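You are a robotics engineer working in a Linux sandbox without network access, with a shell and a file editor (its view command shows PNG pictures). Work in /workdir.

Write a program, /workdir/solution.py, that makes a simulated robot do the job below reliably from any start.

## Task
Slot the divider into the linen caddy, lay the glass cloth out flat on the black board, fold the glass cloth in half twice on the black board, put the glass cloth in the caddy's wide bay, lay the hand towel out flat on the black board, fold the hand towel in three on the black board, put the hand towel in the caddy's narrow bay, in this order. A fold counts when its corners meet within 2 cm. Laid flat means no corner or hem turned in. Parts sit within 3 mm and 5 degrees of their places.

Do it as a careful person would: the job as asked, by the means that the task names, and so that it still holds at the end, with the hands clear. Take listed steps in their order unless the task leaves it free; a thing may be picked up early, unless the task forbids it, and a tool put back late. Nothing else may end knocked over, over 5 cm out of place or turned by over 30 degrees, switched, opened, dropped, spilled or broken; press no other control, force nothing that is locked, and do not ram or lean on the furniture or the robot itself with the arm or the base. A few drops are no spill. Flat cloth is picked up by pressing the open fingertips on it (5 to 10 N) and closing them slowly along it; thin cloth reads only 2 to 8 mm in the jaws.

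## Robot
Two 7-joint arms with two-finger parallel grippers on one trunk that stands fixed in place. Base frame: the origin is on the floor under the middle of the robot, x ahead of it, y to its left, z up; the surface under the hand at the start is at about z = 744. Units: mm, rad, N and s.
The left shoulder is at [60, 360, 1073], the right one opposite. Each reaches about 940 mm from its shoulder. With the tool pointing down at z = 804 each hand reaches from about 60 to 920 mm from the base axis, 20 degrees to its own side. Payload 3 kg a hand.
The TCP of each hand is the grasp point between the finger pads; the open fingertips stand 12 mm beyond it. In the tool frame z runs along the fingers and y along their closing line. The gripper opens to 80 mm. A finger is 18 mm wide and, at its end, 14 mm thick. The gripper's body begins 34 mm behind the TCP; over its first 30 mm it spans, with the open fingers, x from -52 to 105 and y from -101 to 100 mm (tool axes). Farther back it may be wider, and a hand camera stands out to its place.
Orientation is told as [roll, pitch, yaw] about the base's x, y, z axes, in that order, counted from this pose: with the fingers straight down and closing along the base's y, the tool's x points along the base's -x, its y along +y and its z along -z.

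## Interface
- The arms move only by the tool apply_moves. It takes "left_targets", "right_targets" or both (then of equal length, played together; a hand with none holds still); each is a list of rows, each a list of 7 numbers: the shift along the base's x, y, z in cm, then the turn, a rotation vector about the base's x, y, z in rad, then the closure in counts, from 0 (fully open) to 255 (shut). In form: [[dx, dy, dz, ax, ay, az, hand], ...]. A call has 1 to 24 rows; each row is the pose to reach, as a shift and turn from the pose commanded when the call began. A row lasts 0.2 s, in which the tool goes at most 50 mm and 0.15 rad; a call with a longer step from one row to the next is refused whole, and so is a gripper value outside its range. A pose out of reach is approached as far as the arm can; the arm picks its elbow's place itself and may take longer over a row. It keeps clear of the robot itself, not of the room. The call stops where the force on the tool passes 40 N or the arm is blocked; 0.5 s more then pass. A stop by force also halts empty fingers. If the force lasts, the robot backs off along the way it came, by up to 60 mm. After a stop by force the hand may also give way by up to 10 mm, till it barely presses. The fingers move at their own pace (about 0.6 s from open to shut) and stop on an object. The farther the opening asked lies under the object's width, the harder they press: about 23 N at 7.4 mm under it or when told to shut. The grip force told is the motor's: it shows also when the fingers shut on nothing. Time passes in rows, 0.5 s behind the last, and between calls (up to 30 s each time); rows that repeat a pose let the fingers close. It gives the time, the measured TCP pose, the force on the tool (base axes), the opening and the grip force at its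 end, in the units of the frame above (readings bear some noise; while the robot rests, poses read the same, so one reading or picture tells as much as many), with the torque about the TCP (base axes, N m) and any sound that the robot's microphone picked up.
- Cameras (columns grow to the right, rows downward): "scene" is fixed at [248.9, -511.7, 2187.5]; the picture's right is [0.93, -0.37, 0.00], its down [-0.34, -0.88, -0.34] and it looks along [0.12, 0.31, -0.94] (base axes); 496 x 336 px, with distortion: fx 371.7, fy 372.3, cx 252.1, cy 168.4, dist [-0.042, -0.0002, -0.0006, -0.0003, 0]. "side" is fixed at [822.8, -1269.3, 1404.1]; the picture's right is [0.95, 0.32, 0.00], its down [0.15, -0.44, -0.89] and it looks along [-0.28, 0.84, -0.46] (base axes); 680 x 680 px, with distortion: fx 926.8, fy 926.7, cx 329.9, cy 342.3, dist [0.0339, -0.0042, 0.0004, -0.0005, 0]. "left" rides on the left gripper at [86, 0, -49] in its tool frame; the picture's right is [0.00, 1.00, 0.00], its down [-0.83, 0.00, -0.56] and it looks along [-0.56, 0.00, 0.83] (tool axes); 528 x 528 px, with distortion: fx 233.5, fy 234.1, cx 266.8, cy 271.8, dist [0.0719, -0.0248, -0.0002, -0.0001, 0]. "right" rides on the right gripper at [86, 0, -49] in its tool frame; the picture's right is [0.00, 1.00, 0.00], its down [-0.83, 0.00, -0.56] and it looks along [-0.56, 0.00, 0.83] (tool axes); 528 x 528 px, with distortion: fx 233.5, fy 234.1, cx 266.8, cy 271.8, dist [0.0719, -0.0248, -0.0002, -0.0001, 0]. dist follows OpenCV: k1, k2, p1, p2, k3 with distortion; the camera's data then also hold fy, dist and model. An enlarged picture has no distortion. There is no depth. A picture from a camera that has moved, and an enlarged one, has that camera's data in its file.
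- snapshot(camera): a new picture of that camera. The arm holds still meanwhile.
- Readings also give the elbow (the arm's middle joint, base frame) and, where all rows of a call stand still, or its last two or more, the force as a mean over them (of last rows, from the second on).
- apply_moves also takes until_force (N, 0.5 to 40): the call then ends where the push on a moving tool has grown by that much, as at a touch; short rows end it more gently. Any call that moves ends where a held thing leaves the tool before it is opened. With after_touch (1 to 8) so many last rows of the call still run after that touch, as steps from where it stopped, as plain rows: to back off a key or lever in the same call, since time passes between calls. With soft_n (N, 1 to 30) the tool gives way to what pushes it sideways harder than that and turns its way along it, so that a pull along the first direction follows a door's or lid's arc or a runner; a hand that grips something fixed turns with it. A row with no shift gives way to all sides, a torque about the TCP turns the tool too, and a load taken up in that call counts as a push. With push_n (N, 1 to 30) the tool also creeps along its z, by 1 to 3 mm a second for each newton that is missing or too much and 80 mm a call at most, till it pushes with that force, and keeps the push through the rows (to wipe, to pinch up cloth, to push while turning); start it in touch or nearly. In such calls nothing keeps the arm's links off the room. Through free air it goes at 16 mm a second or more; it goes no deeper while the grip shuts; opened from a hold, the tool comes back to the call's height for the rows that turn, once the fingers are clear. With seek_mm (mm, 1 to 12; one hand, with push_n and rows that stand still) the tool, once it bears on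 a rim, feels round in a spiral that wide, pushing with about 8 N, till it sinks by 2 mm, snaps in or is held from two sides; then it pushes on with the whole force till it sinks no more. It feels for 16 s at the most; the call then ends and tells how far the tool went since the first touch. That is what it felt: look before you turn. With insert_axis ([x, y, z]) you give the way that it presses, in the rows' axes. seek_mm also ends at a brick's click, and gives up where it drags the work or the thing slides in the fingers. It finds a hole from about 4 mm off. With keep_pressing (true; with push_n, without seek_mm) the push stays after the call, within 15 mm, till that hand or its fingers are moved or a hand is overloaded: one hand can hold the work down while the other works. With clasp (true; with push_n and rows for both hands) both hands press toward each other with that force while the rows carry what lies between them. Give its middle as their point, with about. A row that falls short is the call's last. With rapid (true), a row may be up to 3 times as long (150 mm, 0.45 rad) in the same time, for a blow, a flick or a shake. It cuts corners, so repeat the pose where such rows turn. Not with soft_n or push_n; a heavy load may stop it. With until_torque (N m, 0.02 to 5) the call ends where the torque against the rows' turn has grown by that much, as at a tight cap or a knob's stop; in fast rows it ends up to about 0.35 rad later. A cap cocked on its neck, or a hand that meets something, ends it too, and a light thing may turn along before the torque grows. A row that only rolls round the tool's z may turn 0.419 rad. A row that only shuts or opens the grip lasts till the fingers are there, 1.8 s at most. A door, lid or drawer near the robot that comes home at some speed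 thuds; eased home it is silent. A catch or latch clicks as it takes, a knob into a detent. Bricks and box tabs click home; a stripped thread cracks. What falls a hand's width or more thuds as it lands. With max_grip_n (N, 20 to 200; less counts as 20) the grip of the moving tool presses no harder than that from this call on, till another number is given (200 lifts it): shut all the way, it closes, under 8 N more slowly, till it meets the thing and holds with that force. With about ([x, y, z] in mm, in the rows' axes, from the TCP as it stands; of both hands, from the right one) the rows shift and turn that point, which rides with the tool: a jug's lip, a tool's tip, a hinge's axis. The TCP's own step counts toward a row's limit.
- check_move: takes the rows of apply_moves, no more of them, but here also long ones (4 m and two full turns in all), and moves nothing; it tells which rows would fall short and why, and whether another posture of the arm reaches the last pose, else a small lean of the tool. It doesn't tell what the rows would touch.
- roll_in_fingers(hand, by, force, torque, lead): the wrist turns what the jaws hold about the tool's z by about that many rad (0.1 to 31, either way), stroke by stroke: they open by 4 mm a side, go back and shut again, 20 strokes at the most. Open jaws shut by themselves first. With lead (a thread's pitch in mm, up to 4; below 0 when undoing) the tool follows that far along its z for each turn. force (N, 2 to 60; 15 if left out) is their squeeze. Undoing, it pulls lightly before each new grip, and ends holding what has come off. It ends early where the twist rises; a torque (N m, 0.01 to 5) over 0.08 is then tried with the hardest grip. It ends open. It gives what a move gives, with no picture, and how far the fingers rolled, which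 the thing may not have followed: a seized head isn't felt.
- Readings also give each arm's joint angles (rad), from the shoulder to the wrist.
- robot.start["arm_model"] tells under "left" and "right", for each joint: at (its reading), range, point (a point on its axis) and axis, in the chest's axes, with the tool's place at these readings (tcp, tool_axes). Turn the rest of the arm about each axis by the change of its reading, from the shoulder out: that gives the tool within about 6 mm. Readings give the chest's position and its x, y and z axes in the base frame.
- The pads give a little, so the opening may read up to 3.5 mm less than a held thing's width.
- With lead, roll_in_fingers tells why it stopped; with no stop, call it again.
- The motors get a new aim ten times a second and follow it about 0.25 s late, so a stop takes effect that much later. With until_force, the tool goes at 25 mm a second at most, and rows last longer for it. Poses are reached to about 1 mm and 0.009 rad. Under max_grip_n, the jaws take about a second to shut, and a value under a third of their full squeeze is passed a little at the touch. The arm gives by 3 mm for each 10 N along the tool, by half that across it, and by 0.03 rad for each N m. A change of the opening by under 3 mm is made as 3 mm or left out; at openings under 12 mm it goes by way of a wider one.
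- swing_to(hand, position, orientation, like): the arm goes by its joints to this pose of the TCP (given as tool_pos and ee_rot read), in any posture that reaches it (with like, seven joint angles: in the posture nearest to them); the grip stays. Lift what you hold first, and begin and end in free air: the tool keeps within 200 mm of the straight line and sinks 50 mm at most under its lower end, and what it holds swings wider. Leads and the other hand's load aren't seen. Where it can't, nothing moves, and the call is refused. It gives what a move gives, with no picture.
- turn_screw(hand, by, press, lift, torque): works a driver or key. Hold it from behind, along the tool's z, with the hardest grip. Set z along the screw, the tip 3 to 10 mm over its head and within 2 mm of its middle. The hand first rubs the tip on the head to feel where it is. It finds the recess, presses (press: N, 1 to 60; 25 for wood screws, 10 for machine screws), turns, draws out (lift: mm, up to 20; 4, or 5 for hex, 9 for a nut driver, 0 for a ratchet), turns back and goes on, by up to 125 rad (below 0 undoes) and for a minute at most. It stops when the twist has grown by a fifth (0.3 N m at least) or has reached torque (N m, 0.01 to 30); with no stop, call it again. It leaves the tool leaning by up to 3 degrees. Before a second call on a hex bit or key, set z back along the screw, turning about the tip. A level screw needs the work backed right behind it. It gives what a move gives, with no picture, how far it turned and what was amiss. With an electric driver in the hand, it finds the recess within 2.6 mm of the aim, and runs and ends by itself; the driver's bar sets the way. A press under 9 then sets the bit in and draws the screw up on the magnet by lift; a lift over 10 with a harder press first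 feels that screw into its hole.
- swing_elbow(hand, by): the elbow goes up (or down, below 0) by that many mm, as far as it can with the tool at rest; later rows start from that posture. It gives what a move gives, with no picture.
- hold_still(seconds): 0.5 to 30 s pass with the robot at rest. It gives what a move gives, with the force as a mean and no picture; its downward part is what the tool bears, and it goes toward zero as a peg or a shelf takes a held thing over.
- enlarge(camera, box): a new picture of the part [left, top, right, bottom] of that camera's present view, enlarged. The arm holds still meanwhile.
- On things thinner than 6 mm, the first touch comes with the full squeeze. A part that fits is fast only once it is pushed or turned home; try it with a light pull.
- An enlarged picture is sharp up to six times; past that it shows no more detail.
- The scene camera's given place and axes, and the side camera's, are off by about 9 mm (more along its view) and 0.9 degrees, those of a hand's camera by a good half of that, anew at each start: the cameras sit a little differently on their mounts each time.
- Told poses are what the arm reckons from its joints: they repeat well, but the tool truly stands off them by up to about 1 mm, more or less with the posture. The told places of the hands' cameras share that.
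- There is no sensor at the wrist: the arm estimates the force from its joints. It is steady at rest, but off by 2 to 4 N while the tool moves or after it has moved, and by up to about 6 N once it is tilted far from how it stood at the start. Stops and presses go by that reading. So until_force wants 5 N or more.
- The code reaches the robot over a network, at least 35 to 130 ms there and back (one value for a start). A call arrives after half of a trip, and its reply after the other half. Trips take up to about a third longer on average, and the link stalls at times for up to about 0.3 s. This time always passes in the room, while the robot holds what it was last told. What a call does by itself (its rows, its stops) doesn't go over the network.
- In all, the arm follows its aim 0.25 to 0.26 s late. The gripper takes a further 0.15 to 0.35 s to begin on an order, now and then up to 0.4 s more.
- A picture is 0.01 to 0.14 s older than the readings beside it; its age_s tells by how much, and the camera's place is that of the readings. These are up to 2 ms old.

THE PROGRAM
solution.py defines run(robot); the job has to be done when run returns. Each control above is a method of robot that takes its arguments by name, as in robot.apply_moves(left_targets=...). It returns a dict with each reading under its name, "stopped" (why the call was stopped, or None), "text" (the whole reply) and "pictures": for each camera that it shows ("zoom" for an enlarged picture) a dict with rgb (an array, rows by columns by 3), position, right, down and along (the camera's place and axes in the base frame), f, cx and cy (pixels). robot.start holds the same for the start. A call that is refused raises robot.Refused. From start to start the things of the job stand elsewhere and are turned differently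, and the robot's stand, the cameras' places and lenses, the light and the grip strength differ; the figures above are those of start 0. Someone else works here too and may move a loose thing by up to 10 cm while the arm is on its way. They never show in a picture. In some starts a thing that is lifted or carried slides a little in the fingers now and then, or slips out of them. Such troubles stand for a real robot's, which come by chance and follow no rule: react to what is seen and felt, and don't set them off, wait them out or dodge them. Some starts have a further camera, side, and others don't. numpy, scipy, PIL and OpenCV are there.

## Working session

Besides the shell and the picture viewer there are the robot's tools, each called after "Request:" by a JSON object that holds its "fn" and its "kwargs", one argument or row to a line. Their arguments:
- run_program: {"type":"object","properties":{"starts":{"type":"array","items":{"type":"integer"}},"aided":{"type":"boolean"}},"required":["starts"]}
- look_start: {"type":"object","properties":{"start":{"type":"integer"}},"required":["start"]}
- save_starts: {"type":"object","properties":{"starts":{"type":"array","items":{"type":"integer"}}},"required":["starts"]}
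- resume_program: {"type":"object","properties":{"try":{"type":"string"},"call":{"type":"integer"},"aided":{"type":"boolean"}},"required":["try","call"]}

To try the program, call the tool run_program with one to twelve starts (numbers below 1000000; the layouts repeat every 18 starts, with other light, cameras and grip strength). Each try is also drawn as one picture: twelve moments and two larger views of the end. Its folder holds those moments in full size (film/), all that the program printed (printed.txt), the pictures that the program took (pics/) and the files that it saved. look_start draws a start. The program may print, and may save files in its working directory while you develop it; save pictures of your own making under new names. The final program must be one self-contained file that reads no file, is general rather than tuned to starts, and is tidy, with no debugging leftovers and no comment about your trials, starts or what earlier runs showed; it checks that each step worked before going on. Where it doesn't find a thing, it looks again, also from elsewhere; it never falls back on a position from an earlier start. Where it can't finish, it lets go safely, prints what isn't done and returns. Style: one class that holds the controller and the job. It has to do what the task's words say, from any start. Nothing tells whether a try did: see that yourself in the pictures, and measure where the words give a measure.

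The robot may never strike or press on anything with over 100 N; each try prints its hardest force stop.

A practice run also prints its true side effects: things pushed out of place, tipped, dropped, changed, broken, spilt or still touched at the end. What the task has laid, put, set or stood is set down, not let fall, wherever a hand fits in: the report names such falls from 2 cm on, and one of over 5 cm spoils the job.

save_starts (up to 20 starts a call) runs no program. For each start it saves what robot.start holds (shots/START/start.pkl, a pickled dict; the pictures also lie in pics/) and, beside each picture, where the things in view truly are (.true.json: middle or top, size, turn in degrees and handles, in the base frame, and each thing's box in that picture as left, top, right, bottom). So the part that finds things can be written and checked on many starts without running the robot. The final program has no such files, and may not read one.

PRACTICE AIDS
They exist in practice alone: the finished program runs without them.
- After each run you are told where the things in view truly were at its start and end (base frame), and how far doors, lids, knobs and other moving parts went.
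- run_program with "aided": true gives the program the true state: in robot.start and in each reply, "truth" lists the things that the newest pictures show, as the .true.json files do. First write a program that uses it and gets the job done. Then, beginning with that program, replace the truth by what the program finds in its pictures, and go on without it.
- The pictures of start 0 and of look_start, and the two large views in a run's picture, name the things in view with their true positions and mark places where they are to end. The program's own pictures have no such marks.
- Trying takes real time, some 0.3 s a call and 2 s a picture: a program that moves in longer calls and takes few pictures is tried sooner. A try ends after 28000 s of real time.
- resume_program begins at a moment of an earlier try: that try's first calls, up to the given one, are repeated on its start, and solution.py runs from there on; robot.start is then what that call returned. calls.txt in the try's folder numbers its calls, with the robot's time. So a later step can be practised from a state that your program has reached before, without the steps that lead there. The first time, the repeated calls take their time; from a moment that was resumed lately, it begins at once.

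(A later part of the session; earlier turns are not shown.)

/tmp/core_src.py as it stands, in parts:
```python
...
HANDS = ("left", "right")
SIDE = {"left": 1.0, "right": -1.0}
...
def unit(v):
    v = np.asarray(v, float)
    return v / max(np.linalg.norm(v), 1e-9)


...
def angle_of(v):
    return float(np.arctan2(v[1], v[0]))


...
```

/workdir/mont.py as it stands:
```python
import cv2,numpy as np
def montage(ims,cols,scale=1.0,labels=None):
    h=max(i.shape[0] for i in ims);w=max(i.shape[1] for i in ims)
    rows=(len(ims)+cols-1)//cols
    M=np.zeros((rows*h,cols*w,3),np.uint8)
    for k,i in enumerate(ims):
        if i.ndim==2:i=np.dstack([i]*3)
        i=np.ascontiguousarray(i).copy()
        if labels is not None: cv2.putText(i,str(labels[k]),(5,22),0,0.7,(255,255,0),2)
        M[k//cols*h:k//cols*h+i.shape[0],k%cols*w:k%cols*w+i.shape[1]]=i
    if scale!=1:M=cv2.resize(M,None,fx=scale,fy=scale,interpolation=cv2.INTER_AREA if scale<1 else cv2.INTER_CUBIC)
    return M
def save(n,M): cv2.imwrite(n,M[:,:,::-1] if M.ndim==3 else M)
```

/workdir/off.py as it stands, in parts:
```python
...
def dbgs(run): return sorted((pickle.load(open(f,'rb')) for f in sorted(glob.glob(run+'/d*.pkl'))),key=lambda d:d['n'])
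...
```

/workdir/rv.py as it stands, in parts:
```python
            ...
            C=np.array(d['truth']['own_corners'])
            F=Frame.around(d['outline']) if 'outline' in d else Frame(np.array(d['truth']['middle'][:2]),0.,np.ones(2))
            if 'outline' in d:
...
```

```bash
cd /workdir && cat src/h_stow.py src/i_job.py src/dev.py exp/e21.py mk.sh; python3 -c "
from off import *
D=dbgs('runs/099_start72')
print([d['tag'] for d in D])
print(D[-1]['truth'].keys())
"
```

```text
    # ------------------------------------------------------------------ stowing

    def bay(self, cloth):
        """The floor of the wide bay for the glass cloth, of the narrow one for the towel."""
        side = np.sign(self.slot) * (-1 if cloth is GLASS_CLOTH else 1)
        inner = CADDY_SIZE / 2 - CADDY_WALL
        near, far = self.slot + side * DIVIDER_SIZE[1] / 2, side * inner[1]
        return Frame(self.caddy.world((0, (near + far) / 2)), self.caddy.yaw, np.array([2 * inner[0], abs(far - near)]))

    def laying_stages(self, hand, cloth, length, way, yaw):
        """The stages that lay a hanging packet along its bay, in about a direction; None if they are out of reach."""
        bay = self.bay(cloth).facing(angle_of(way))
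        yaw, drop = yaw + wrap(bay.yaw - angle_of(way)), length - RIDGE + 10
        end = min(length / 2 - 25, bay.size[0] / 2 - 45)
        foot, low = end - drop - 10, cloth.layers * cloth.layer
        path = (foot, drop + 90), (foot, drop + 8), (foot + 55, drop - 25), (end - 20, low + 28), (end, low)
        stages = [self.stance({hand: at_height(bay.world((x, 0)), CADDY_FLOOR_Z + z)}, {hand: yaw}) for x, z in path]
        return stages if all(stages) else None

    def plan_carry(self, cloth, packet, bite=RIDGE):
        """How to take a folded cloth by an end that has only hems and lay it in its bay; None if it can't be done."""
        hand, length, options = self.hand_for(self.caddy.middle), packet.size[0], []
        thickness = 0.7 * cloth.layers * cloth.layer
        for held in [packet] + [packet.facing(packet.yaw + np.pi)] * (cloth is HAND_TOWEL):
            nips = {hand: Nip.at_edge(held.world((length / 2, 0)), -held.axes[0], bite, thickness + 1, 6.0)._replace(stacked=True)}
            for cost, poses in self.pinch_stances(nips, thickness):
                up = [self.stance({hand: at_height(held.world((x, 0)), z)}, {hand: poses[hand].yaw}) for x, z in
                      ((length / 2 - 17, BOARD_Z + 10), (length / 2 - 87, BOARD_Z + 110), (-0.25 * length, RIM_Z + length - 20))]
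                for way, laps in product(np.outer((1, -1), self.caddy.axes[0]), (-1, 0, 1)):
                    swing = wrap(angle_of(way) - held.yaw) + 2 * np.pi * laps
                    down = abs(swing) < 4 and all(up) and self.laying_stages(hand, cloth, length, way, poses[hand].yaw + swing)
                    if down:
                        leans = sum(np.linalg.norm(stage[hand].lean) for stage in up + down + down[-1:] * 3)
                        options.append(Carry(cost + 0.15 * abs(swing) + leans / 2, held, nips, poses, up, way, poses[hand].yaw + swing))
        return min(options, key=lambda plan: plan.cost, default=None)

    def take_packet(self, cloth, plan):
        """Pinch up a packet's end and lift it; False, with the packet lying as before, if too little is held."""
        (hand,), out = plan.nips, plan.packet.axes[0]
        if not self.pinch(plan.nips, plan.poses, 7.0, at_height(-16 * out, 50)):
            return False
        self.dbg("peeled", w=self.width(hand))
        if self.width(hand) > 0.5 * cloth.layers * cloth.layer:
            return True
        self.move(plan.up[:1], 20.0)
        self.open_ridge(hand, out)
        return False

    def open_ridge(self, hand, way):
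        """Let go of a ridge at a packet's end: the finger at the hems stays, and the other draws the cloth back flat."""
        self.grip([hand], [0.0] * 3, push_n=3.0)
        pose, width = self.pose(hand), self.width(hand)
        self.dbg("carry", z=fingertips(pose)[2], f=self.force(hand))
        stages = [{hand: pose._replace(at=pose.at - at_height(gap / 2 * way, 0.5), opening=min(width + gap, 80.0))}
                  for gap in np.linspace(10, RIDGE, 7)]
        self.move(stages[:1] * 2)
        self.move(stages[1:])
        self.dbg("carry", z=fingertips(pose)[2], f=self.force(hand))
        self.move([self.shifted([hand], 100 * UP)])

    def lay_packet(self, cloth, plan):
        """Carry the packet over its bay, follow the caddy if that has been moved, and lay the packet down."""
        (hand,), length = plan.nips, plan.packet.size[0]
        stages = self.laying_stages(hand, cloth, length, plan.way, plan.yaw)
        self.move(plan.up[1:], 30.0)
        for _ in range(3):
            self.move(stages[:1], 30.0)
            if not self.holds(hand):
                raise Trouble("the %s has slipped" % cloth.name)
            view = self.picture(hand)
            caddy, support = fit_box(view, self.caddy, (110.0, 40.0, 10.0, 4.0), CADDY_LOOKS)
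            self.dbg("carry", w=self.width(hand), shift=caddy.middle - self.caddy.middle, support=support.tolist())
            if support.max(axis=1).min() < 8 or np.abs(caddy.corners() - self.caddy.corners()).max() < 9:
                break
            self.caddy = caddy
            stages = self.laying_stages(hand, cloth, length, plan.way, plan.yaw) or stages
        self.go(stages[1:], 20.0)
        self.open_ridge(hand, plan.way)

    def check_stowed(self, cloth, packet):
        """Make sure that the packet lies within its bay and has kept its shape."""
        self.find_caddy()
        bay = self.bay(cloth)
        outline = Outline.find(self.look_along(self.hand_for(bay.middle), bay), cloth, self.table, self.caddy, cloth.layers)
        self.dbg("stowed", over=outline and bay.outside(outline.points).max(), size=outline and Frame.around(outline.points, bay.yaw).size, was=packet.size, area=outline and outline.area / packet.size.prod())
        if outline is None or bay.outside(outline.points).max() > 16 or not 0.85 < outline.area / packet.size.prod() < 1.2:
            raise Trouble("the %s doesn't lie folded in its bay" % cloth.name)

    def stow(self, cloth, packet):
        """Put a folded cloth into its bay; how much of its end is taken changes from one try to the next."""
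        size = packet.size
        for attempt, more in enumerate((2, 10, 6) * 3):
            self.find_caddy()
            outline, corners = self.measure(cloth, packet._replace(size=size).facing(packet.yaw + np.pi / 2), cloth.layers)
            packet = Frame.through(corners).facing(packet.yaw)
            plan = self.plan_carry(cloth, packet, RIDGE + more)
            if plan is None or self.board.outside(corners).max() > -5:
                toward = self.board.world(np.clip(self.board.local(self.caddy.middle), (0, -60), 60))
                packet = self.shove(cloth, packet, cloth.layers, toward, lambda goal: self.plan_carry(cloth, goal))
            elif self.approach(cloth, outline, plan, attempt % 3 < 2) and self.take_packet(cloth, plan):
                self.lay_packet(cloth, plan)
                return self.check_stowed(cloth, packet)
        raise Trouble("the folded %s can't be taken up whole" % cloth.name)

    # ------------------------------------------------------------------ the job

    def release(self):
        """Park the empty hands, and set down whatever the others still hold."""
        holding = list(filter(self.holds, HANDS))
        for hand in set(HANDS).difference(holding):
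            if self.tcp(hand)[2] < TRAVEL_Z:
                self.let_go([hand])
            if holding:
                self.move([{hand: self.rest_pose(hand)}])
        if holding:
            self.set_down(holding)

    def put_away(self, cloth, done):
        """Spread, fold and stow a cloth, beginning anew if a step has gone wrong; done counts the steps that hold."""
        near, before = None, len(done)
        for attempt in range(self.rounds):
            del done[before:]
            self.arm_room = ARM_GAP
            try:
                outline, first = self.spread(cloth, near)
                done.append("spread")
                near = outline.middle
                if self.fold(cloth, outline, first, attempt % 3 < 2):
                    packet = self.fold_again(cloth, first.after)
                    done.append("folded")
                    self.stow(cloth, packet)
                    done.append("stowed")
                    return
            except (Trouble, self.robot.Refused) as trouble:
                self.log("TROUBLE", trouble)
                near = None
                self.release()
        raise Trouble("the %s has been tried %d times" % (cloth.name, attempt + 1))

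    def work(self):
        done = []
        try:
            self.find_workplace()
            self.fit_divider()
            done.append("fitted")
            for cloth in (GLASS_CLOTH, HAND_TOWEL):
                self.heap = None
                self.put_away(cloth, done)
            self.travel({})
        except (Trouble, self.robot.Refused) as trouble:
            print("Stopped because %s. Not done: %s." % (trouble, "; ".join(STEPS[len(done):])))
            self.release()
            self.travel({})

import time, pickle, traceback, json
SX=[565.0,598.6,427.3,406.1,672.8,473.4,507.5,462.2,483.9,519.6,600.4,652.7,624.2,567.9,403.9,617.8,408.6,547.0]
np.set_printoptions(precision=1,suppress=True,linewidth=200)
CAP=[1e9]
class Spy:
    def __init__(s,robot):
        s.r=robot;s.start=robot.start;s.Refused=robot.Refused;s.truth={};s.n=0;s.t0=time.time();s.t=robot.start.get('time_s',0);s.f=open('log.txt','w');s.g=open('texts.txt','w');s.last=robot.start;s.note(robot.start)
    def note(s,o):
        for x in o.get('truth') or []: s.truth[x['name']]=x
        if 'time_s' in o: s.t=o['time_s'];s.last=o
    def log(s,*a): print('[%d %.0f|%.0f]'%(s.n,s.t,time.time()-s.t0),*a,file=s.f,flush=True)
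    def __getattr__(s,name):
        def call(**kw):
            if time.time()-s.t0>CAP[0]: raise TimeoutError
            o=getattr(s.r,name)(**kw);s.n+=1;s.note(o)
            print('#',s.n,name,{k:(v if 'targets' not in k else (len(v),np.round(v[-1],2).tolist())) for k,v in kw.items()},'\n',o['text'],file=s.g,flush=True)
            for n in('glass cloth','hand towel'):
                if n in s.truth: print('T',n,s.truth[n]['own_corners'],file=s.g,flush=True)
            if o.get('stopped'): s.log('STOPPED',o['stopped'])
            for c,p in (o.get('pictures') or {}).items():
                q=dict(p);q['rgb']=cv2.imencode('.png',p['rgb'][:,:,::-1])[1]
                pickle.dump(dict(pic=q,cam=kw.get('camera'),truth=s.truth,state={k:v for k,v in s.last.items() if k not in('pictures','truth','text','arm_model')},extra=s.extra()),open('p%04d.pkl'%s.n,'wb'))
            return o
        return call
class Dev(LinenJob):
    def __init__(s,robot):
        spy=Spy(robot);spy.extra=lambda:{k:(tuple(v) if isinstance(v,tuple) else v) for k,v in vars(s).items() if k in('mount','board','caddy','table','slot','tint','heap')}
        if 'arm_model' not in robot.start:
            spy.start=dict(robot.hold_still(seconds=.5));spy.note(spy.start);spy.start['arm_model']={h:{'point':[[60,360*SIDE[h],0]]} for h in HANDS}
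        super().__init__(spy);s.log=spy.log;s.T=spy.truth
        s.k=int(np.argmin(np.abs(np.array(SX)-spy.start['left_tool_pos'][0])))
    fine=False;pulls=(6.,6.);flipcost=.8;more=1.;tries=7;rounds=3;leeway=40;cur='glass cloth';sidepics=()
    def dbg(s,tag,**kw):
        if tag in('tilted','opened','stroked'):
            if not s.fine:return
            s.robot.enlarge(camera='right',box=[264-130,375-130,264+130,375+130])
        t=s.T.get(s.cur)
        s.log('DBG',tag,{k:(round(v,2) if isinstance(v,float) else v) for k,v in kw.items() if k not in('outline','tips','nips','cloth','corners')},*( (np.array(t['own_corners']).astype(int).tolist(),t['lies_open']) if t else ()))
        pickle.dump(dict(tag=tag,n=s.robot.n,truth=t,**kw),open('d%04d_%s.pkl'%(s.robot.n,tag.replace(' ','_')),'wb'))
        if tag in s.sidepics:
            hs=[h for h in HANDS if s.opening[h]==0] or HANDS;c=np.mean([s.tcp(h) for h in hs],0)
            s.zoom(c-[0,0,(c[2]-BOARD_Z)/4],max(130,.6*(c[2]-BOARD_Z),np.linalg.norm(s.tcp(hs[0])-c)+50))
    def put_away(s,c,d): s.cur=c.name;return super().put_away(c,d)
    def restore(s):
        s.robot.snapshot(camera='scene');b=[v for k,v in s.T.items() if 'board' in k][0];b=np.array((b.get('top') or b.get('middle') or b.get('centre'))[:2])
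        for k,v in min(CTXS,key=lambda c:np.linalg.norm(b-c['board'][0])).items():
            if isinstance(v,tuple): v=Frame(np.array(v[0]),v[1],np.array(v[2]))
            elif isinstance(v,dict): v={a:np.array(b) for a,b in v.items()}
            setattr(s,k,v)
        s.tint=s.tint or {c:np.ones(3) for c in('left','right','scene')};s.slot=s.slot or 23.
        for h in HANDS:
            s.opening[h]=0. if s.width(h)<16 else s.width(h)
    def zoom(s,at,r=110,cam='side'):
        try:
            if not hasattr(s,'sv'): s.sv=View(s.robot.snapshot(camera=cam)['pictures'][cam])
            s.enlarged(cam,s.sv,np.array([at[:2],at[:2]]),np.array([at[2]-r*.6,at[2]+r*.3]),r)
        except Exception: pass
    def jaws(s,hs=HANDS,r=95):
        for h in hs: s.robot.enlarge(camera=h,box=[264-r,375-r,264+r,375+r])
    def own(s,n): return np.array(s.T[n]['own_corners'])
def run(robot):
    j=Exp(robot)
    try: j.main()
    except Exception: j.log('EXC',traceback.format_exc())
    j.log('END')
def _see(s,tag,pic=True):
    if not pic: s.robot.snapshot(camera='scene')
    else:
        hs=s.watch;c=np.mean([s.tcp(h) for h in hs],0);s.zoom(at_height(c,min(c[2],790)),70 if len(hs)==1 else np.linalg.norm(s.tcp(hs[0])-c)+30)
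    s.dbg('see',what=tag,at=[fingertips(s.pose(h)).round() for h in HANDS])
Dev.see=_see;Dev.watch=HANDS
VAR=0
CAP[0]=3600
class Exp(Dev):
    sidepics=();tries=16;rounds=3;leeway=80
    def main(s):
        s.work()
#!/bin/bash
# mk.sh exp  -> dev build ; mk.sh -> final
cd /workdir
if [ -n "$1" ]; then cat src/[a-y]*_*.py src/dev.py exp/ctx.py exp/$1.py > solution.py; else cat src/[a-z]*_*.py > solution.py; fi
python3 -m py_compile solution.py; date
['look', 'pair', 'look', 'pair', 'taut', 'look', 'pair', 'taut', 'look', 'pair', 'look', 'pair', 'taut', 'look', 'pair', 'taut', 'look', 'pair', 'fold up', 'fold down', 'fold top', 'landed', 'measured', 'measured', 'pair', 'behind', 'fold up', 'fold down', 'fold top', 'landed', 'measured', 'pair', 'peeled', 'carry', 'carry', 'carry', 'stowed', 'look', 'pair', 'look', 'pair', 'taut', 'look', 'pair', 'fold up', 'fold down', 'fold top', 'landed', 'measured', 'pair', 'fold up', 'fold down', 'fold top', 'landed', 'measured', 'pair', 'peeled', 'carry', 'carry', 'carry', 'stowed']
dict_keys(['name', 'centre', 'corners', 'top_z', 'own_corners', 'lies_open'])
```

```bash
cd /workdir && sed -i "s/d\['truth'\]\['middle'\]/d['truth']['centre']/" rv.py && rm -f view/a.png && python3 rv.py '099*' measured,stowed 'name=="g"' 6 180 0.9
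```

```text
45
```

View /workdir/view/a.png

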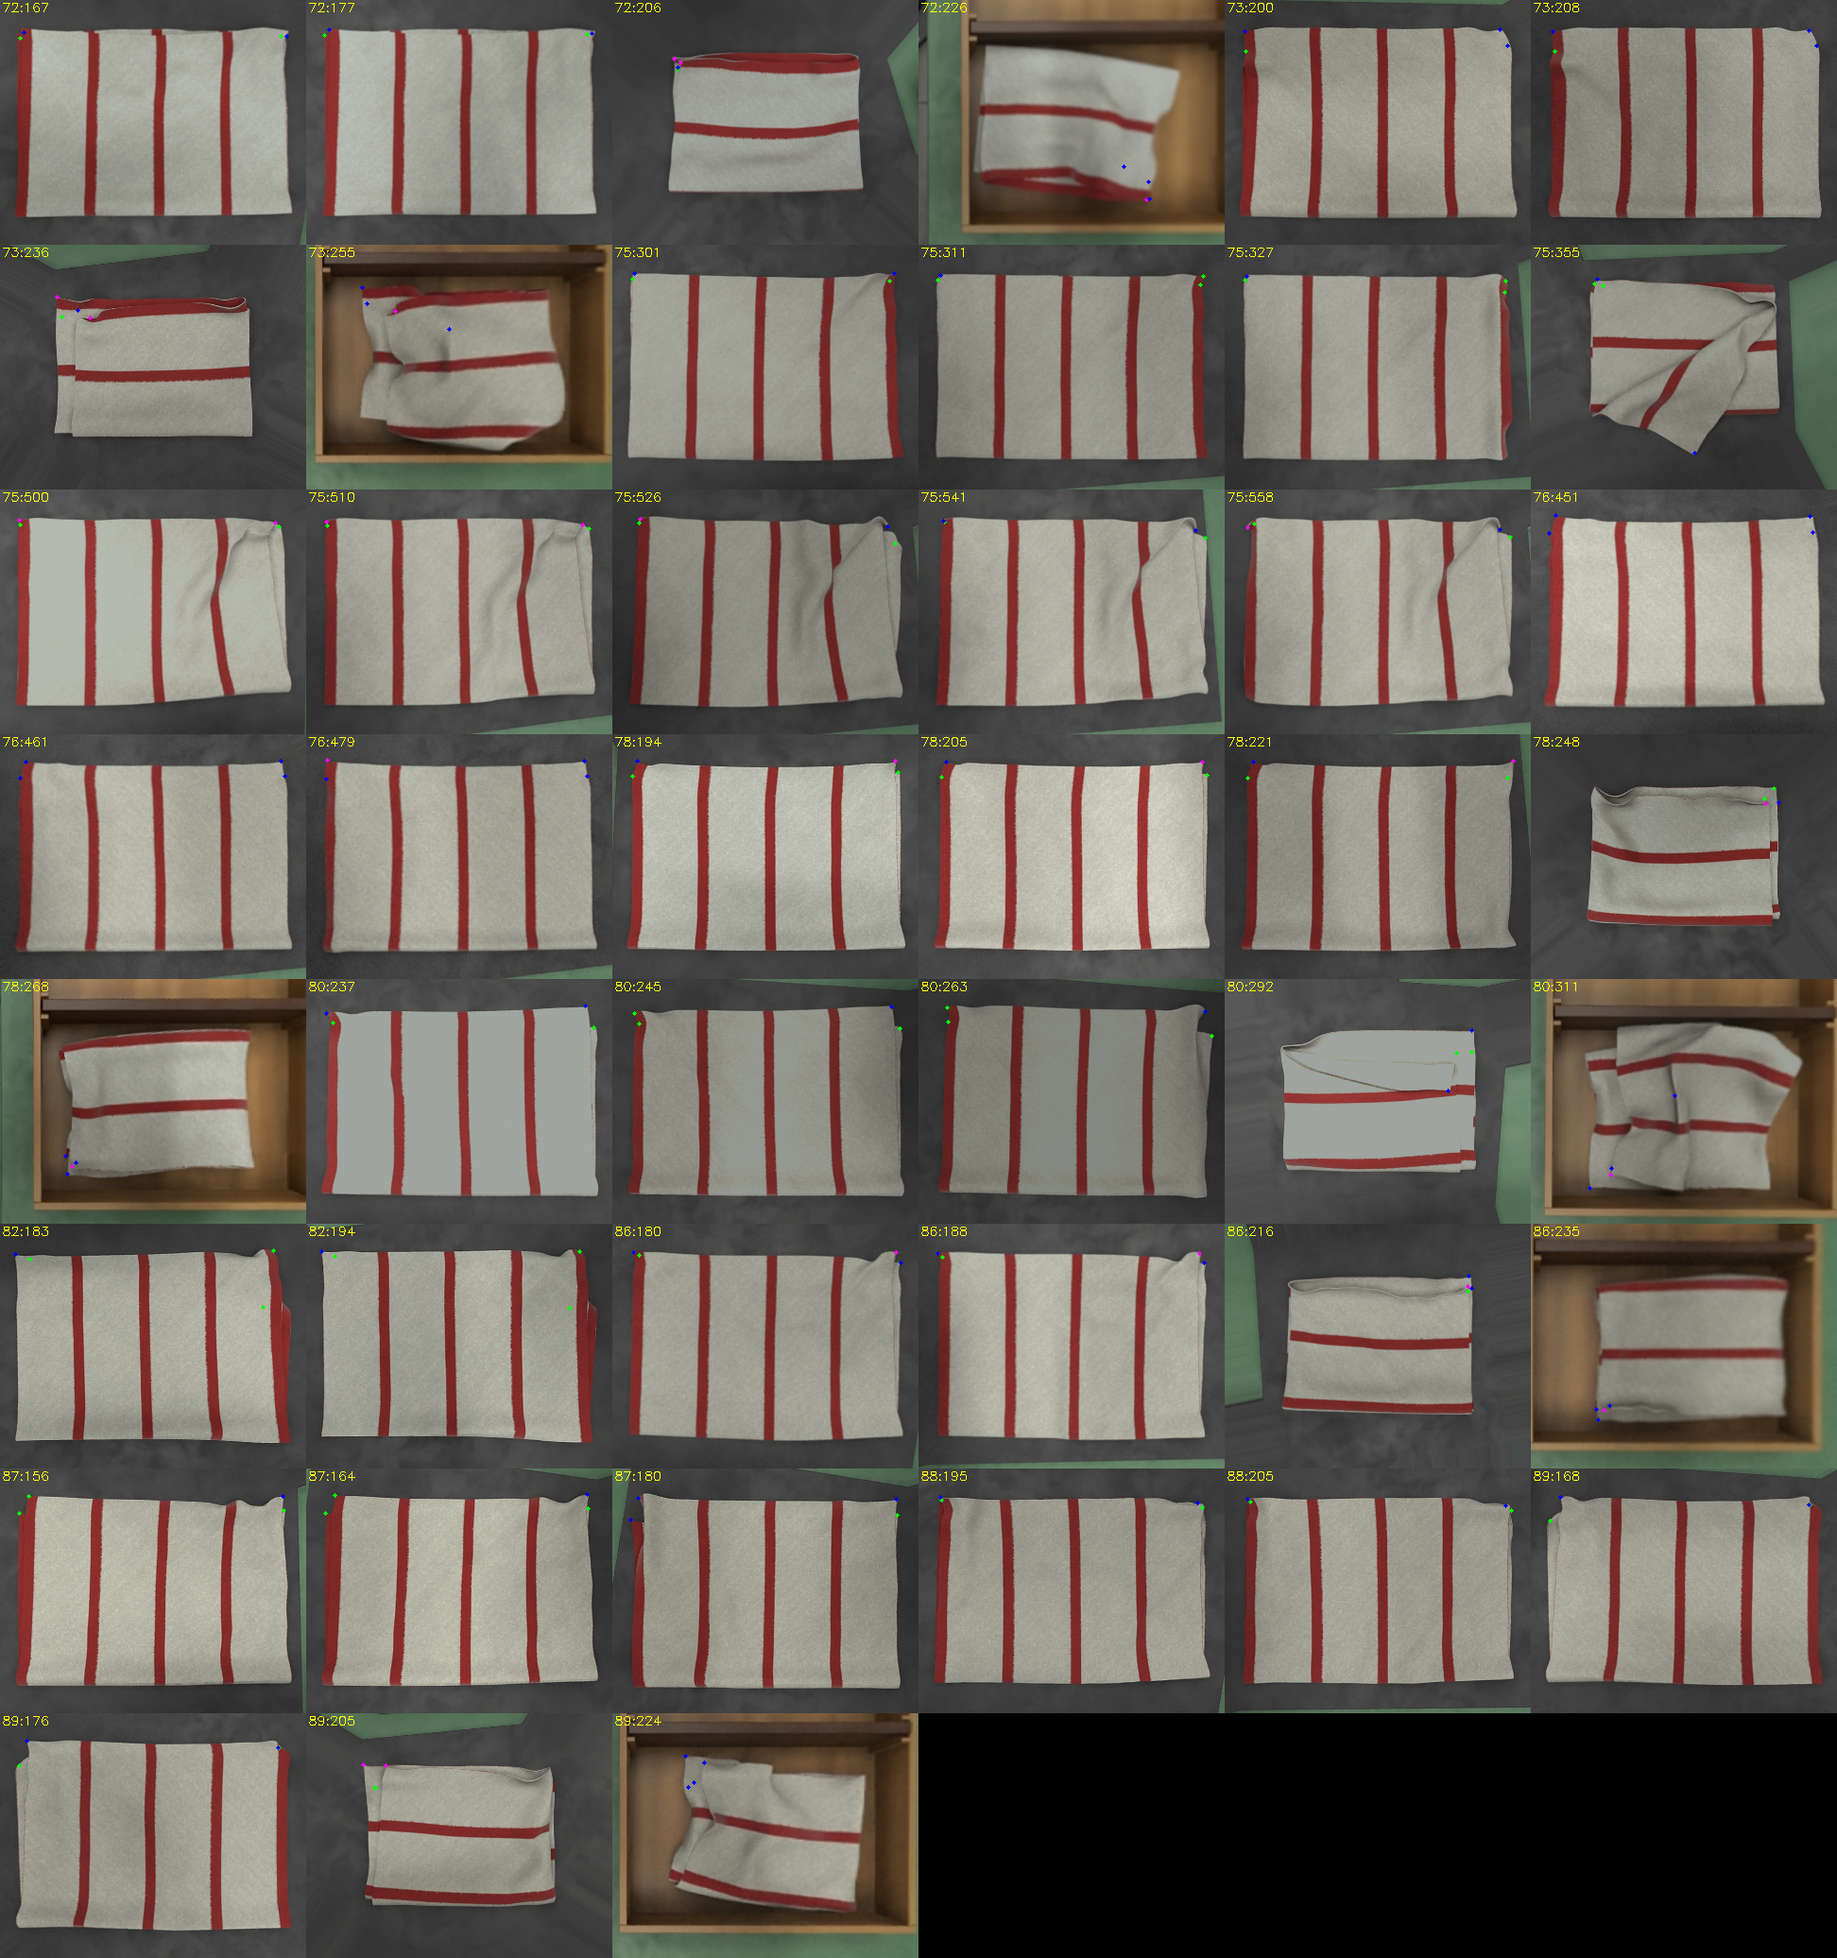

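```bash
cd /workdir && cat f1.py off.py && cat > f3.py <<'E'
from off import *
np.set_printoptions(precision=0,suppress=True,linewidth=220)
# every fold: true corners against the goals (ahead, aside(out), z) at up / top / landed
for run in sorted(glob.glob('runs/'+sys.argv[1])):
    D=dbgs(run)
    for i,d in enumerate(D):
        if d['tag']!='fold down':continue
        ups=[e for e in D if e['tag']=='fold up' and d['n']-6<e['n']<d['n']];top=[e for e in D if e['tag']=='fold top' and e['n']==d['n']];la=[e for e in D if e['tag']=='landed' and d['n']<e['n']<d['n']+8]
        me=[e for e in D if e['tag']=='measured' and d['n']<e['n']<d['n']+22]
        if not(ups and la):continue
        name=d['truth']['name'][0];layers=me[0]['layers'] if me else 0
        if not eval(sys.argv[2]):continue
        way=d['way'];G=d['goals'];ac=unit((G['left']-G['right'])[:2])
        print(run[-2:],d['n'],name,layers,'way %.1f'%angle_of(way),'lean',np.round([np.linalg.norm(l)*100 for l in d['lean']]),'w',[round(w,1) for w in d['w']],'seen',np.array(ups[-1]['seen']).ravel(),'top',np.array(top[0]['seen']).ravel() if top else '')
        for h in HANDS:
            L=lambda e:np.c_[(np.array(e['truth']['own_corners'])[:,:2]-G[h][:2])@np.array([way,ac*SIDE[h]]).T,np.array(e['truth']['own_corners'])[:,2]-744]
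            l=L(la[0]);k=np.where(np.abs(l[:,1])<90)[0];u=L(ups[-1]);k=k[np.argsort(u[k,2])]
            if len(k):print('    ',h[0],' | '.join('%s>%s>%s'%(u[j],L(d)[j],l[j]) for j in k).replace('.','').replace('  ',' '))
E
python3 f3.py '099*' 'name=="g" and layers!=4'
```

```text
from off import *
# first folds: lower corners seen / true, and result
for run in sorted(glob.glob('runs/'+sys.argv[1])):
    fs=sorted(glob.glob(run+'/d*.pkl'));D=[pickle.load(open(f,'rb')) for f in fs];last=None
    for i,d in enumerate(D):
        if d['tag']=='look':last=d
        if d['tag']=='measured':last=None
        if d['tag'] in('fold up','fold top') and last:
            C=np.array(d['truth']['own_corners']);o=np.argsort(C[:,2]);lo=o[:2];s=np.array(d['seen'])
            L=np.array(last['truth']['own_corners'])
            txt='%s %d %s flatW%.0f lowW%.0f z%s seen a%s s%s dw%.0f'%(run[5:].replace('_start','_'),d['n'],d['truth']['name'][0],np.linalg.norm((L[lo[0]]-L[lo[1]])[:2]),np.linalg.norm((C[lo[0]]-C[lo[1]])[:2]),(C[lo,2]-744).round().astype(int),s[:,0].round(),s[:,1].round(),s[0,1]-s[1,1])
            m=next((x for x in D[i:] if x['tag'] in('measured','look')),None)
            if m and m['tag']=='measured':
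                M=np.array(m['truth']['own_corners']);u=unit((M[lo[0]]-M[lo[1]])[:2]);w=normal_of(u);w*=np.sign(w@(M[lo[0],:2]-m['outline'].mean(0)))
                for k,sg in zip(lo,(1,-1)):
                    t=min(o[2:],key=lambda j:np.linalg.norm(M[j]-M[k]));e=M[t]-M[k];txt+=' | %3.0f %3.0f %2.0f'%(e[:2]@w,sg*e[:2]@u,e[2])
                txt+=' err%s'%m['errors'].round().astype(int)
            print(txt);last=None
import glob,pickle,os,sys,time
import numpy as np,cv2
from mont import *
np.set_printoptions(precision=2,suppress=True,linewidth=200)
for f in sorted(glob.glob('/workdir/src/[a-y]*_*.py')): pass
_src=''.join(open(f).read() for f in sorted(glob.glob('/workdir/src/[a-y]*_*.py')))
open('/tmp/core_src.py','w').write(_src)
exec(compile(_src,'/tmp/core_src.py','exec'))
def load(f):
    d=pickle.load(open(f,'rb'));d['pic']['rgb']=np.ascontiguousarray(cv2.imdecode(d['pic']['rgb'],1)[:,:,::-1]);d['file']=f;return d
def loadrun(r): return [load(f) for f in sorted(glob.glob(r+'/p*.pkl'))]
def vw(run,n):
    """View as the program saw it (zooms take the gain of the previous picture)"""
    d=load(run+'/p%04d.pkl'%n);e=d['extra'];c=d['cam'];v=View(d['pic'],e['mount'].get(c),e['tint'].get(c,1.))
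    if d['pic']['f']>245 and c in HANDS:
        for m in range(n-1,n-4,-1):
            if os.path.exists(run+'/p%04d.pkl'%m): v.gain=vw(run,m)[0].gain;break
    else:
        rgb=v.rgb;top=is_green(cv2.blur(rgb,(5,5)))&prism_mask(v,Frame(*e['table']),TABLE_Z,TABLE_Z)
        if top.sum()>200:v.gain=v.gain*100/np.percentile(rgb[top][:,1],60)
    return v,d
def dbgs(run): return sorted((pickle.load(open(f,'rb')) for f in sorted(glob.glob(run+'/d*.pkl'))),key=lambda d:d['n'])
def sheet(tiles,n):
    tiles=tiles+[tiles[0]*0]*(-len(tiles)%n);cv2.imwrite('/workdir/view/a.png',np.vstack([np.hstack(tiles[i:i+n]) for i in range(0,len(tiles),n)]))
72 157 g 2 way 0.2 lean [54. 50.] w [1.6, 1.6] seen [18. -5. 35. 20. -5. 29.] top [-7. -4.  5. -5.  1. 22.]
     l [-11 10  1]>[-9 10 1]>[-9 10 1] | [-228  8 195]>[-10  0 27]>[-3 4 4]
     r [-12 11  1]>[-6 14 1]>[-6 14 1] | [-225  6 184]>[-6 13 16]>[-9 17 11]
73 191 g 2 way -3.1 lean [54. 53.] w [2.6, 1.9] seen [ 6. 16. 18. 11. 24. 28.] top [ -5.  -7.  -4.  -6.   6. -17.]
     l [-10 10 11]>[-5 9 11]>[-4 10 5] | [-210 -22 187]>[-11 -7 25]>[16 2 3]
     r [-10 10  1]>[-11 11  1]>[-10 11  1] | [-215  27 199]>[-7 11 35]>[13 11 4]
75 291 g 2 way -3.1 lean [54. 54.] w [1.7, 2.0] seen [-1. -5. 18.  5. -2. 17.] top [  1.  -2.  11.   5.   2. -13.]
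     l [-5 11 1]>[-1 11 1]>[ 0 12 1] | [-208  24 199]>[-6 16 33]>[ 9 15 5]
     r [-5 12 1]>[ 2 14 1]>[ 3 14 1] | [-214  -3 205]>[-5 6 37]>[6 9 9]
75 490 g 2 way -3.0 lean [53. 53.] w [2.2, 1.7] seen [-4. 14. 14. 14. 12. 27.] top [-1.  2. -3.  0. -0. 11.]
     l [-13 18  1]>[-9 19 1]>[-9 19 1] | [-204  8 202]>[-5 8 36]>[-8 8 16]
     r [-6 11 3]>[-1 11 3]>[-1 11 1] | [-222  5 202]>[-5 7 35]>[ 2 6 14]
76 441 g 2 way -3.1 lean [54. 54.] w [1.8, 1.9] seen [-20.  12.   9. -17.   3.  10.] top [  4.   4.  16. -10.  -6.   3.]
     l [-5 15 4]>[ 1 14 5]>[ 1 14 4] | [-184  -6 208]>[-2 -1 43]>[19 10 6]
     r [-10 19 14]>[-7 23 13]>[-1 23 4] | [-187  8 204]>[-2 3 39]>[20 16 4]
76 497 g 0 way 3.0 lean [55. 54.] w [4.4, 8.9] seen [ 4. -2. 19.  7. -0. 22.] top [11. -1. 44. -6. -0.  1.]
     r [ 6 28 4]>[ 7 29 3]>[ 7 30 1] | [10 10 4]>[11 12 4]>[11 12 2] | [-144  12 117]>[-19  8 26]>[ 8 8 21] | [-144  32 137]>[-9 25 49]>[18 31 4]
78 184 g 2 way -3.1 lean [54. 54.] w [1.9, 1.9] seen [ 13. -16.  28.  -5. -25.  20.] top [-6.  5. 21. -1. nan nan]
     l [-4 15 1]>[-6 16 1]>[-6 17 1] | [-219  16 201]>[-6 8 37]>[ 3 7 18]
     r [-7 17 3]>[-2 16 3]>[-2 16 2] | [-202 -11 205]>[-3 -4 39]>[16 9 5]
80 228 g 2 way -3.0 lean [53. 54.] w [1.8, 2.5] seen [  8. -26.  24. -12. -27.   9.] top [-2.  6. -3. -1.  1. 12.]
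     l [-4 15 1]>[-5 16 1]>[-5 16 1] | [-214  18 200]>[-5 5 36]>[19 5 5]
     r [-7 16 4]>[-2 15 3]>[ 1 14 1] | [-192  3 185]>[-12 15 23]>[11 20 4]
82 174 g 2 way 0.1 lean [55. 53.] w [1.5, 1.9] seen [  5. -20.  24. -14.  16.  13.] top [-29. -16. -12. -15.   8. -28.]
     l [-2 -7 1]>[-2 -7 1]>[-2 -7 1] | [-212  -5 197]>[-9 6 31]>[2 7 8]
     r [-45  2  1]>[-45  2  1]>[-45  3  1] | [-193  19 197]>[-8 7 33]>[22 11 1]
82 211 g 0 way 3.0 lean [55. 55.] w [2.6, 8.9] seen [ 0. -1. 14.  2.  5. 20.] top [-5. -3. -2.  0.  4. 12.]
     l [ 3 18 1]>[ 4 18 1]>[ 4 18 1] | [18 21 8]>[19 21 8]>[19 21 6] | [-138 -42 108]>[-36 -37 22]>[-10 -43 18] | [-133  22 123]>[-16 24 33]>[13 25 24]
86 170 g 2 way -3.0 lean [54. 54.] w [1.9, 1.6] seen [-1. -1. 14. -1. -5. 20.] top [ 4.  4. 18.  2. -2. -6.]
     l [-4 15 7]>[ 4 16 8]>[ 4 17 8] | [-204  18 199]>[-5 15 34]>[11 5 23]
     r [-3 11 2]>[ 0 11 2]>[ 1 10 1] | [-205  9 189]>[-12 10 27]>[ 4 14 7]
87 146 g 2 way -3.1 lean [54. 54.] w [2.4, 1.8] seen [-15.  33.   3.   3.  26.  21.] top [ 0.  4.  2. -2. -5. -7.]
     l [-3 16 1]>[-2 16 1]>[-2 17 2] | [-192  1 203]>[-5 18 35]>[14 15 5]
     r [-1 15 1]>[-1 16 1]>[-1 16 1] | [-211  20 203]>[-5 5 35]>[18 5 2]
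87 197 g 0 way -3.0 lean [56. 56.] w [4.0, 2.6] seen [23. -9. 25.  3. -9. 35.] top [ -7. -10.   6.  -4.  -1. -20.]
     l [20 5 6]>[20 5 6]>[20 5 6] | [11 31 8]>[11 31 8]>[15 30 6] | [-155  9 103]>[-29 -1 24]>[-10  1 41] | [-155  45 118]>[-17 36 29]>[27 34 22]
88 181 g 2 way -3.0 lean [54. 54.] w [2.4, 1.6] seen [ 0. 12. 19.  0. 12. 24.] top [ 7.  2. 25. -2.  4.  7.]
     l [-11 17  1]>[-1 18 1]>[ 1 20 1] | [-204  -2 185]>[-11 10 25]>[ 5 12 6]
     r [-2 10 6]>[-1 11 6]>[-1 12 1] | [-201  14 173]>[-12  1 10]>[ 1 11 8]
88 222 g 0 way 3.1 lean [54. 54.] w [4.8, 2.8] seen [ 3.  2. 17.  9. -0. 23.] top [ 2.  1. 10. -5. -7. 16.]
     r [11 16 1]>[12 17 1]>[12 22 1] | [ 3 21 6]>[ 4 26 3]>[ 4 29 2] | [-142  16 126]>[-15 18 34]>[14 17 13] | [-141  6 132]>[-11  8 39]>[17 9 18]
89 159 g 2 way -3.1 lean [54. 54.] w [1.7, 1.7] seen [ 17. -15.  35.  -1. -12.   7.] top [-1. -1. 11. -4. -2. -4.]
     l [-3 8 1]>[-3 8 1]>[-3 8 1] | [-221  4 187]>[-11  4 26]>[-3 6 3]
     r [-16 18  1]>[-16 18  1]>[-16 19  1] | [-203  11 190]>[-10 11 28]>[12 5 3]
```

```bash
cd /workdir && cat > /tmp/q.py <<'E'
from off import *
np.set_printoptions(precision=0,suppress=True,linewidth=220)
import collections
R=collections.defaultdict(list)
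for run in sorted(glob.glob('runs/0[6-9]*')):
    try:D=dbgs(run)
    except Exception as e: continue
    for i,d in enumerate(D):
        if d['tag']=='measured' and D[i-1]['tag'] in('landed','fold down','stroked') and 'errors' in d:
            s=d['errors']+np.tile(d['size'],2)
            R[(d['truth']['name'][0],d['layers'])].append((run[5:8],s))
for k,v in R.items():
    print(k)
    for b in sorted(set(r for r,_ in v)):
        print('  ',b,' '.join('%d/%d'%(s[0],s[2]) for r,s in v if r==b))
E
python3 -c "exec(open('/tmp/q.py').read())"; python3 f3.py '099*' 'name=="h" or layers==4'
```

```text
('g', 4)
   071 168/152
   078 162/154
   080 233/192
   081 126/220 172/213 154/157 147/154 164/155
   083 164/154
   091 158/150 161/153 152/178 152/120 160/156
   092 149/156
   093 178/154
   094 168/158
   095 166/152
   097 170/149
   098 159/154
   099 152/156 151/157 150/147 158/150 161/136 157/149 158/151
('g', 2)
   078 212/216
   081 215/218 212/216 209/212 213/214 214/214
   083 213/218
   091 206/217 216/212 216/214 214/216 217/218 187/217 171/215 200/200 219/212 219/216
   099 218/222 215/219 218/216 198/221 220/223 218/216 223/211 229/217 214/215 213/223 202/218 218/215
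('h', 2)
   079 238/232
   090 232/230
   091 219/233
   099 227/223 224/218 229/225 220/221 222/227 224/226
('h', 3)
   079 120/118
   090 118/112
   091 117/111
   099 125/114 101/111 117/113 120/117 108/109 113/115
72 195 g 4 way -0.3 lean [51. 54.] w [4.7, 2.3] seen [ 6. -8. 21. -1. -3.  8.] top [ -5. -11.  14.  -3.   6.   2.]
     l [ 4 22 1]>[ 4 22 1]>[ 7 23 1] | [ 7 21 11]>[ 8 21 12]>[ 9 23 3] | [-142  15 119]>[-20 13 27]>[10 15 21] | [-142  23 123]>[-17 21 33]>[14 22 20]
72 278 h 2 way -3.1 lean [54. 54.] w [3.1, 3.9] seen [ 16. -32.  26.  -6. -24.  12.] top [nan nan nan nan nan nan]
     l [111 21  5]>[103 24  5]>[103 24  5] | [-129  18 105]>[-8 1 35]>[ 7 1 15]
     r [111 -3  3]>[120 -5  3]>[120 -5  3] | [-104  -8  98]>[-10 12 28]>[20 16 10]
72 305 h 3 way 0.0 lean [54. 53.] w [2.7, 4.3] seen [-3.  2. 12.  6.  6. 17.] top [ 0.  0.  6. -6. -3. -3.]
     l [-114  4  37]>[-65  3 15]>[-66  3 15] | [-101  6 109]>[-8 5 45]>[10 8 6]
     r [-121  16  25]>[-70 18 22]>[-70 18 23] | [-111  9  94]>[-16 11 35]>[11 11 33]
73 225 g 4 way 3.0 lean [55. 54.] w [5.2, 8.1] seen [ 6.  1. 29.  7. -2. 19.] top [-5.  3. 17. -3. -4.  6.]
     r [ 2 32 2]>[ 2 32 2]>[ 3 33 1] | [10 13 4]>[10 13 4]>[10 13 3] | [-142  4 119]>[-18 -2 28]>[-2 -4 16] | [-148  31 145]>[-8 23 54]>[22 33 17]
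73 314 h 2 way -3.1 lean [53. 54.] w [2.6, 3.0] seen [ 19. -28.  15.   0. -18.  16.] top [nan nan nan nan nan nan]
     l [109 19  9]>[103 21  8]>[104 20  8] | [-130  18 104]>[-7 7 34]>[13 3 9]
     r [111  1  9]>[114  0  9]>[114  0  9] | [-108 -10  95]>[-12  6 27]>[16 15 5]
73 338 h 3 way 0.1 lean [54. 54.] w [2.6, 4.1] seen [-2.  4. 14.  8.  5. 14.] top [ 3.  4.  9. -1. -3.  8.]
     l [-115  8  30]>[-67  7 21]>[-69  7 21] | [-99 12 107]>[-7 9 45]>[ 8 11 12]
     r [-117  15  25]>[-78 16 34]>[-80 14 36] | [-107  11  97]>[-13 13 38]>[ 1 12 31]
75 344 g 4 way 3.1 lean [54. 55.] w [2.8, 8.1] seen [15.  4. 25. 11. 11. 12.] top [ 6. -9.  2. -3.  4. 31.]
     l [-249 -67  4]>[-182 -50  3]>[-183 -51  4]
     r [11 26 1]>[12 26 1]>[12 27 1] | [ 9 16 1]>[ 9 16 1]>[10 16 1] | [-141  20 140]>[-6 14 51]>[16 21 10]
78 238 g 4 way -0.1 lean [55. 55.] w [4.8, 4.2] seen [-11.  13.   7.   1.  10.  19.] top [ 6.  1. 15. -5. -1. 12.]
     r [15 14 2]>[12 15 2]>[12 15 1] | [ 8 30 5]>[ 5 31 5]>[ 6 31 5] | [-133  20 117]>[-18 13 28]>[-1 14 23] | [-130  26 150]>[ 2 20 53]>[24 28 1]
78 353 h 2 way -0.0 lean [54. 53.] w [2.6, 2.6] seen [13. -3. 17. 22. -5. 26.] top [nan nan nan nan nan nan]
     l [117 11  3]>[117 11  3]>[117 11  3] | [-124  22  99]>[-10 12 30]>[ 9 11 9]
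     r [108 18  6]>[108 18  6]>[108 18  6] | [-134  -5 104]>[-7 4 34]>[ 3 12 12]
78 377 h 3 way 3.1 lean [54. 54.] w [3.2, 2.9] seen [-2.  6. 12.  6. 14. 16.] top [ 0.  2.  6. -7. -2.  4.]
     l [-116  10  27]>[-71 14 26]>[-75 13 27] | [-102  1  94]>[-17  6 31]>[18 10 21]
     r [-118  8  24]>[-71  7 31]>[-76  9 29] | [-110  16  97]>[-14 11 34]>[10 10 21]
80 280 g 4 way -3.1 lean [55. 57.] w [3.2, 4.3] seen [ 8.  4. 11.  4.  2. 28.] top [ -1.   1. -16.  -2.  -1.  14.]
     l [13 25 1]>[14 25 1]>[14 26 1] | [12 8 1]>[13 8 1]>[13 7 2] | [-140  1  97]>[-33 -2 23]>[-32 -2  8] | [-135  25 127]>[-10 23 41]>[39 24 5]
86 206 g 4 way -0.0 lean [53. 56.] w [4.6, 3.6] seen [ 9.  1. 11.  4. -4. 33.] top [ 1. 40. nan -1. -3. 15.]
     r [10 27 2]>[10 27 2]>[11 28 1] | [14 29 7]>[14 29 7]>[14 31 5] | [-136  25 118]>[-18 22 31]>[11 22 23] | [-137  26 147]>[-4 20 56]>[28 28 5]
86 330 h 2 way 0.4 lean [54. 54.] w [2.4, 2.9] seen [ nan  nan  nan   6. -26.  15.] top [nan nan nan nan nan nan]
     l [127 10  3]>[127 10  3]>[127 10  3] | [-113  37  92]>[-10 10 32]>[21 4 11]
     r [109 14  4]>[109 14  4]>[109 14  4] | [-112 -16  93]>[-11 10 31]>[11 5 20]
86 486 h 2 way 0.4 lean [53. 54.] w [2.9, 2.4] seen [-23.  24.  -9.  -1.  21.   1.] top [nan nan nan nan nan nan]
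     l [118  5  3]>[118  5  3]>[118  5  3] | [-88 -3 102]>[-8 9 34]>[ 9 15 11]
     r [114 25  6]>[113 25  6]>[113 25  6] | [-113  21 107]>[-4 7 39]>[21 4 12]
89 193 g 4 way 3.0 lean [54. 55.] w [4.6, 4.0] seen [ 0. -2. 22.  2.  5. 11.] top [-1. -5. -2. -4.  2.  6.]
     r [ 4 23 1]>[ 4 23 1]>[ 4 23 1] | [ 3 22 3]>[ 4 22 3]>[ 4 22 2] | [-140  8 105]>[-30  7 22]>[26 5 20] | [-139  32 120]>[-21 31 32]>[26 29 26]
89 322 h 2 way -3.1 lean [54. 53.] w [2.6, 2.6] seen [  0. -14. -11.  -5. -18.  12.] top [nan nan nan nan nan nan]
     l [117 16  3]>[116 17  3]>[116 17  3] | [-113  22 109]>[-4 9 41]>[14 11 14]
     r [112 14  3]>[112 14  3]>[112 14  3] | [-106  -0 103]>[-7 12 36]>[ 7 15 12]
89 346 h 3 way 0.1 lean [53. 50.] w [2.6, 2.6] seen [ 2.  2.  3.  0. -2. 13.] top [ 0.  6. -8. -2. -6.  0.]
     l [-108  6  33]>[-66  6 21]>[-71  7 24] | [-105  11 102]>[-12 11 40]>[11 11 22]
     r [-115  16  26]>[-71 17 23]>[-72 17 24] | [-103  6 107]>[-8 6 45]>[ 9 8 24]
```

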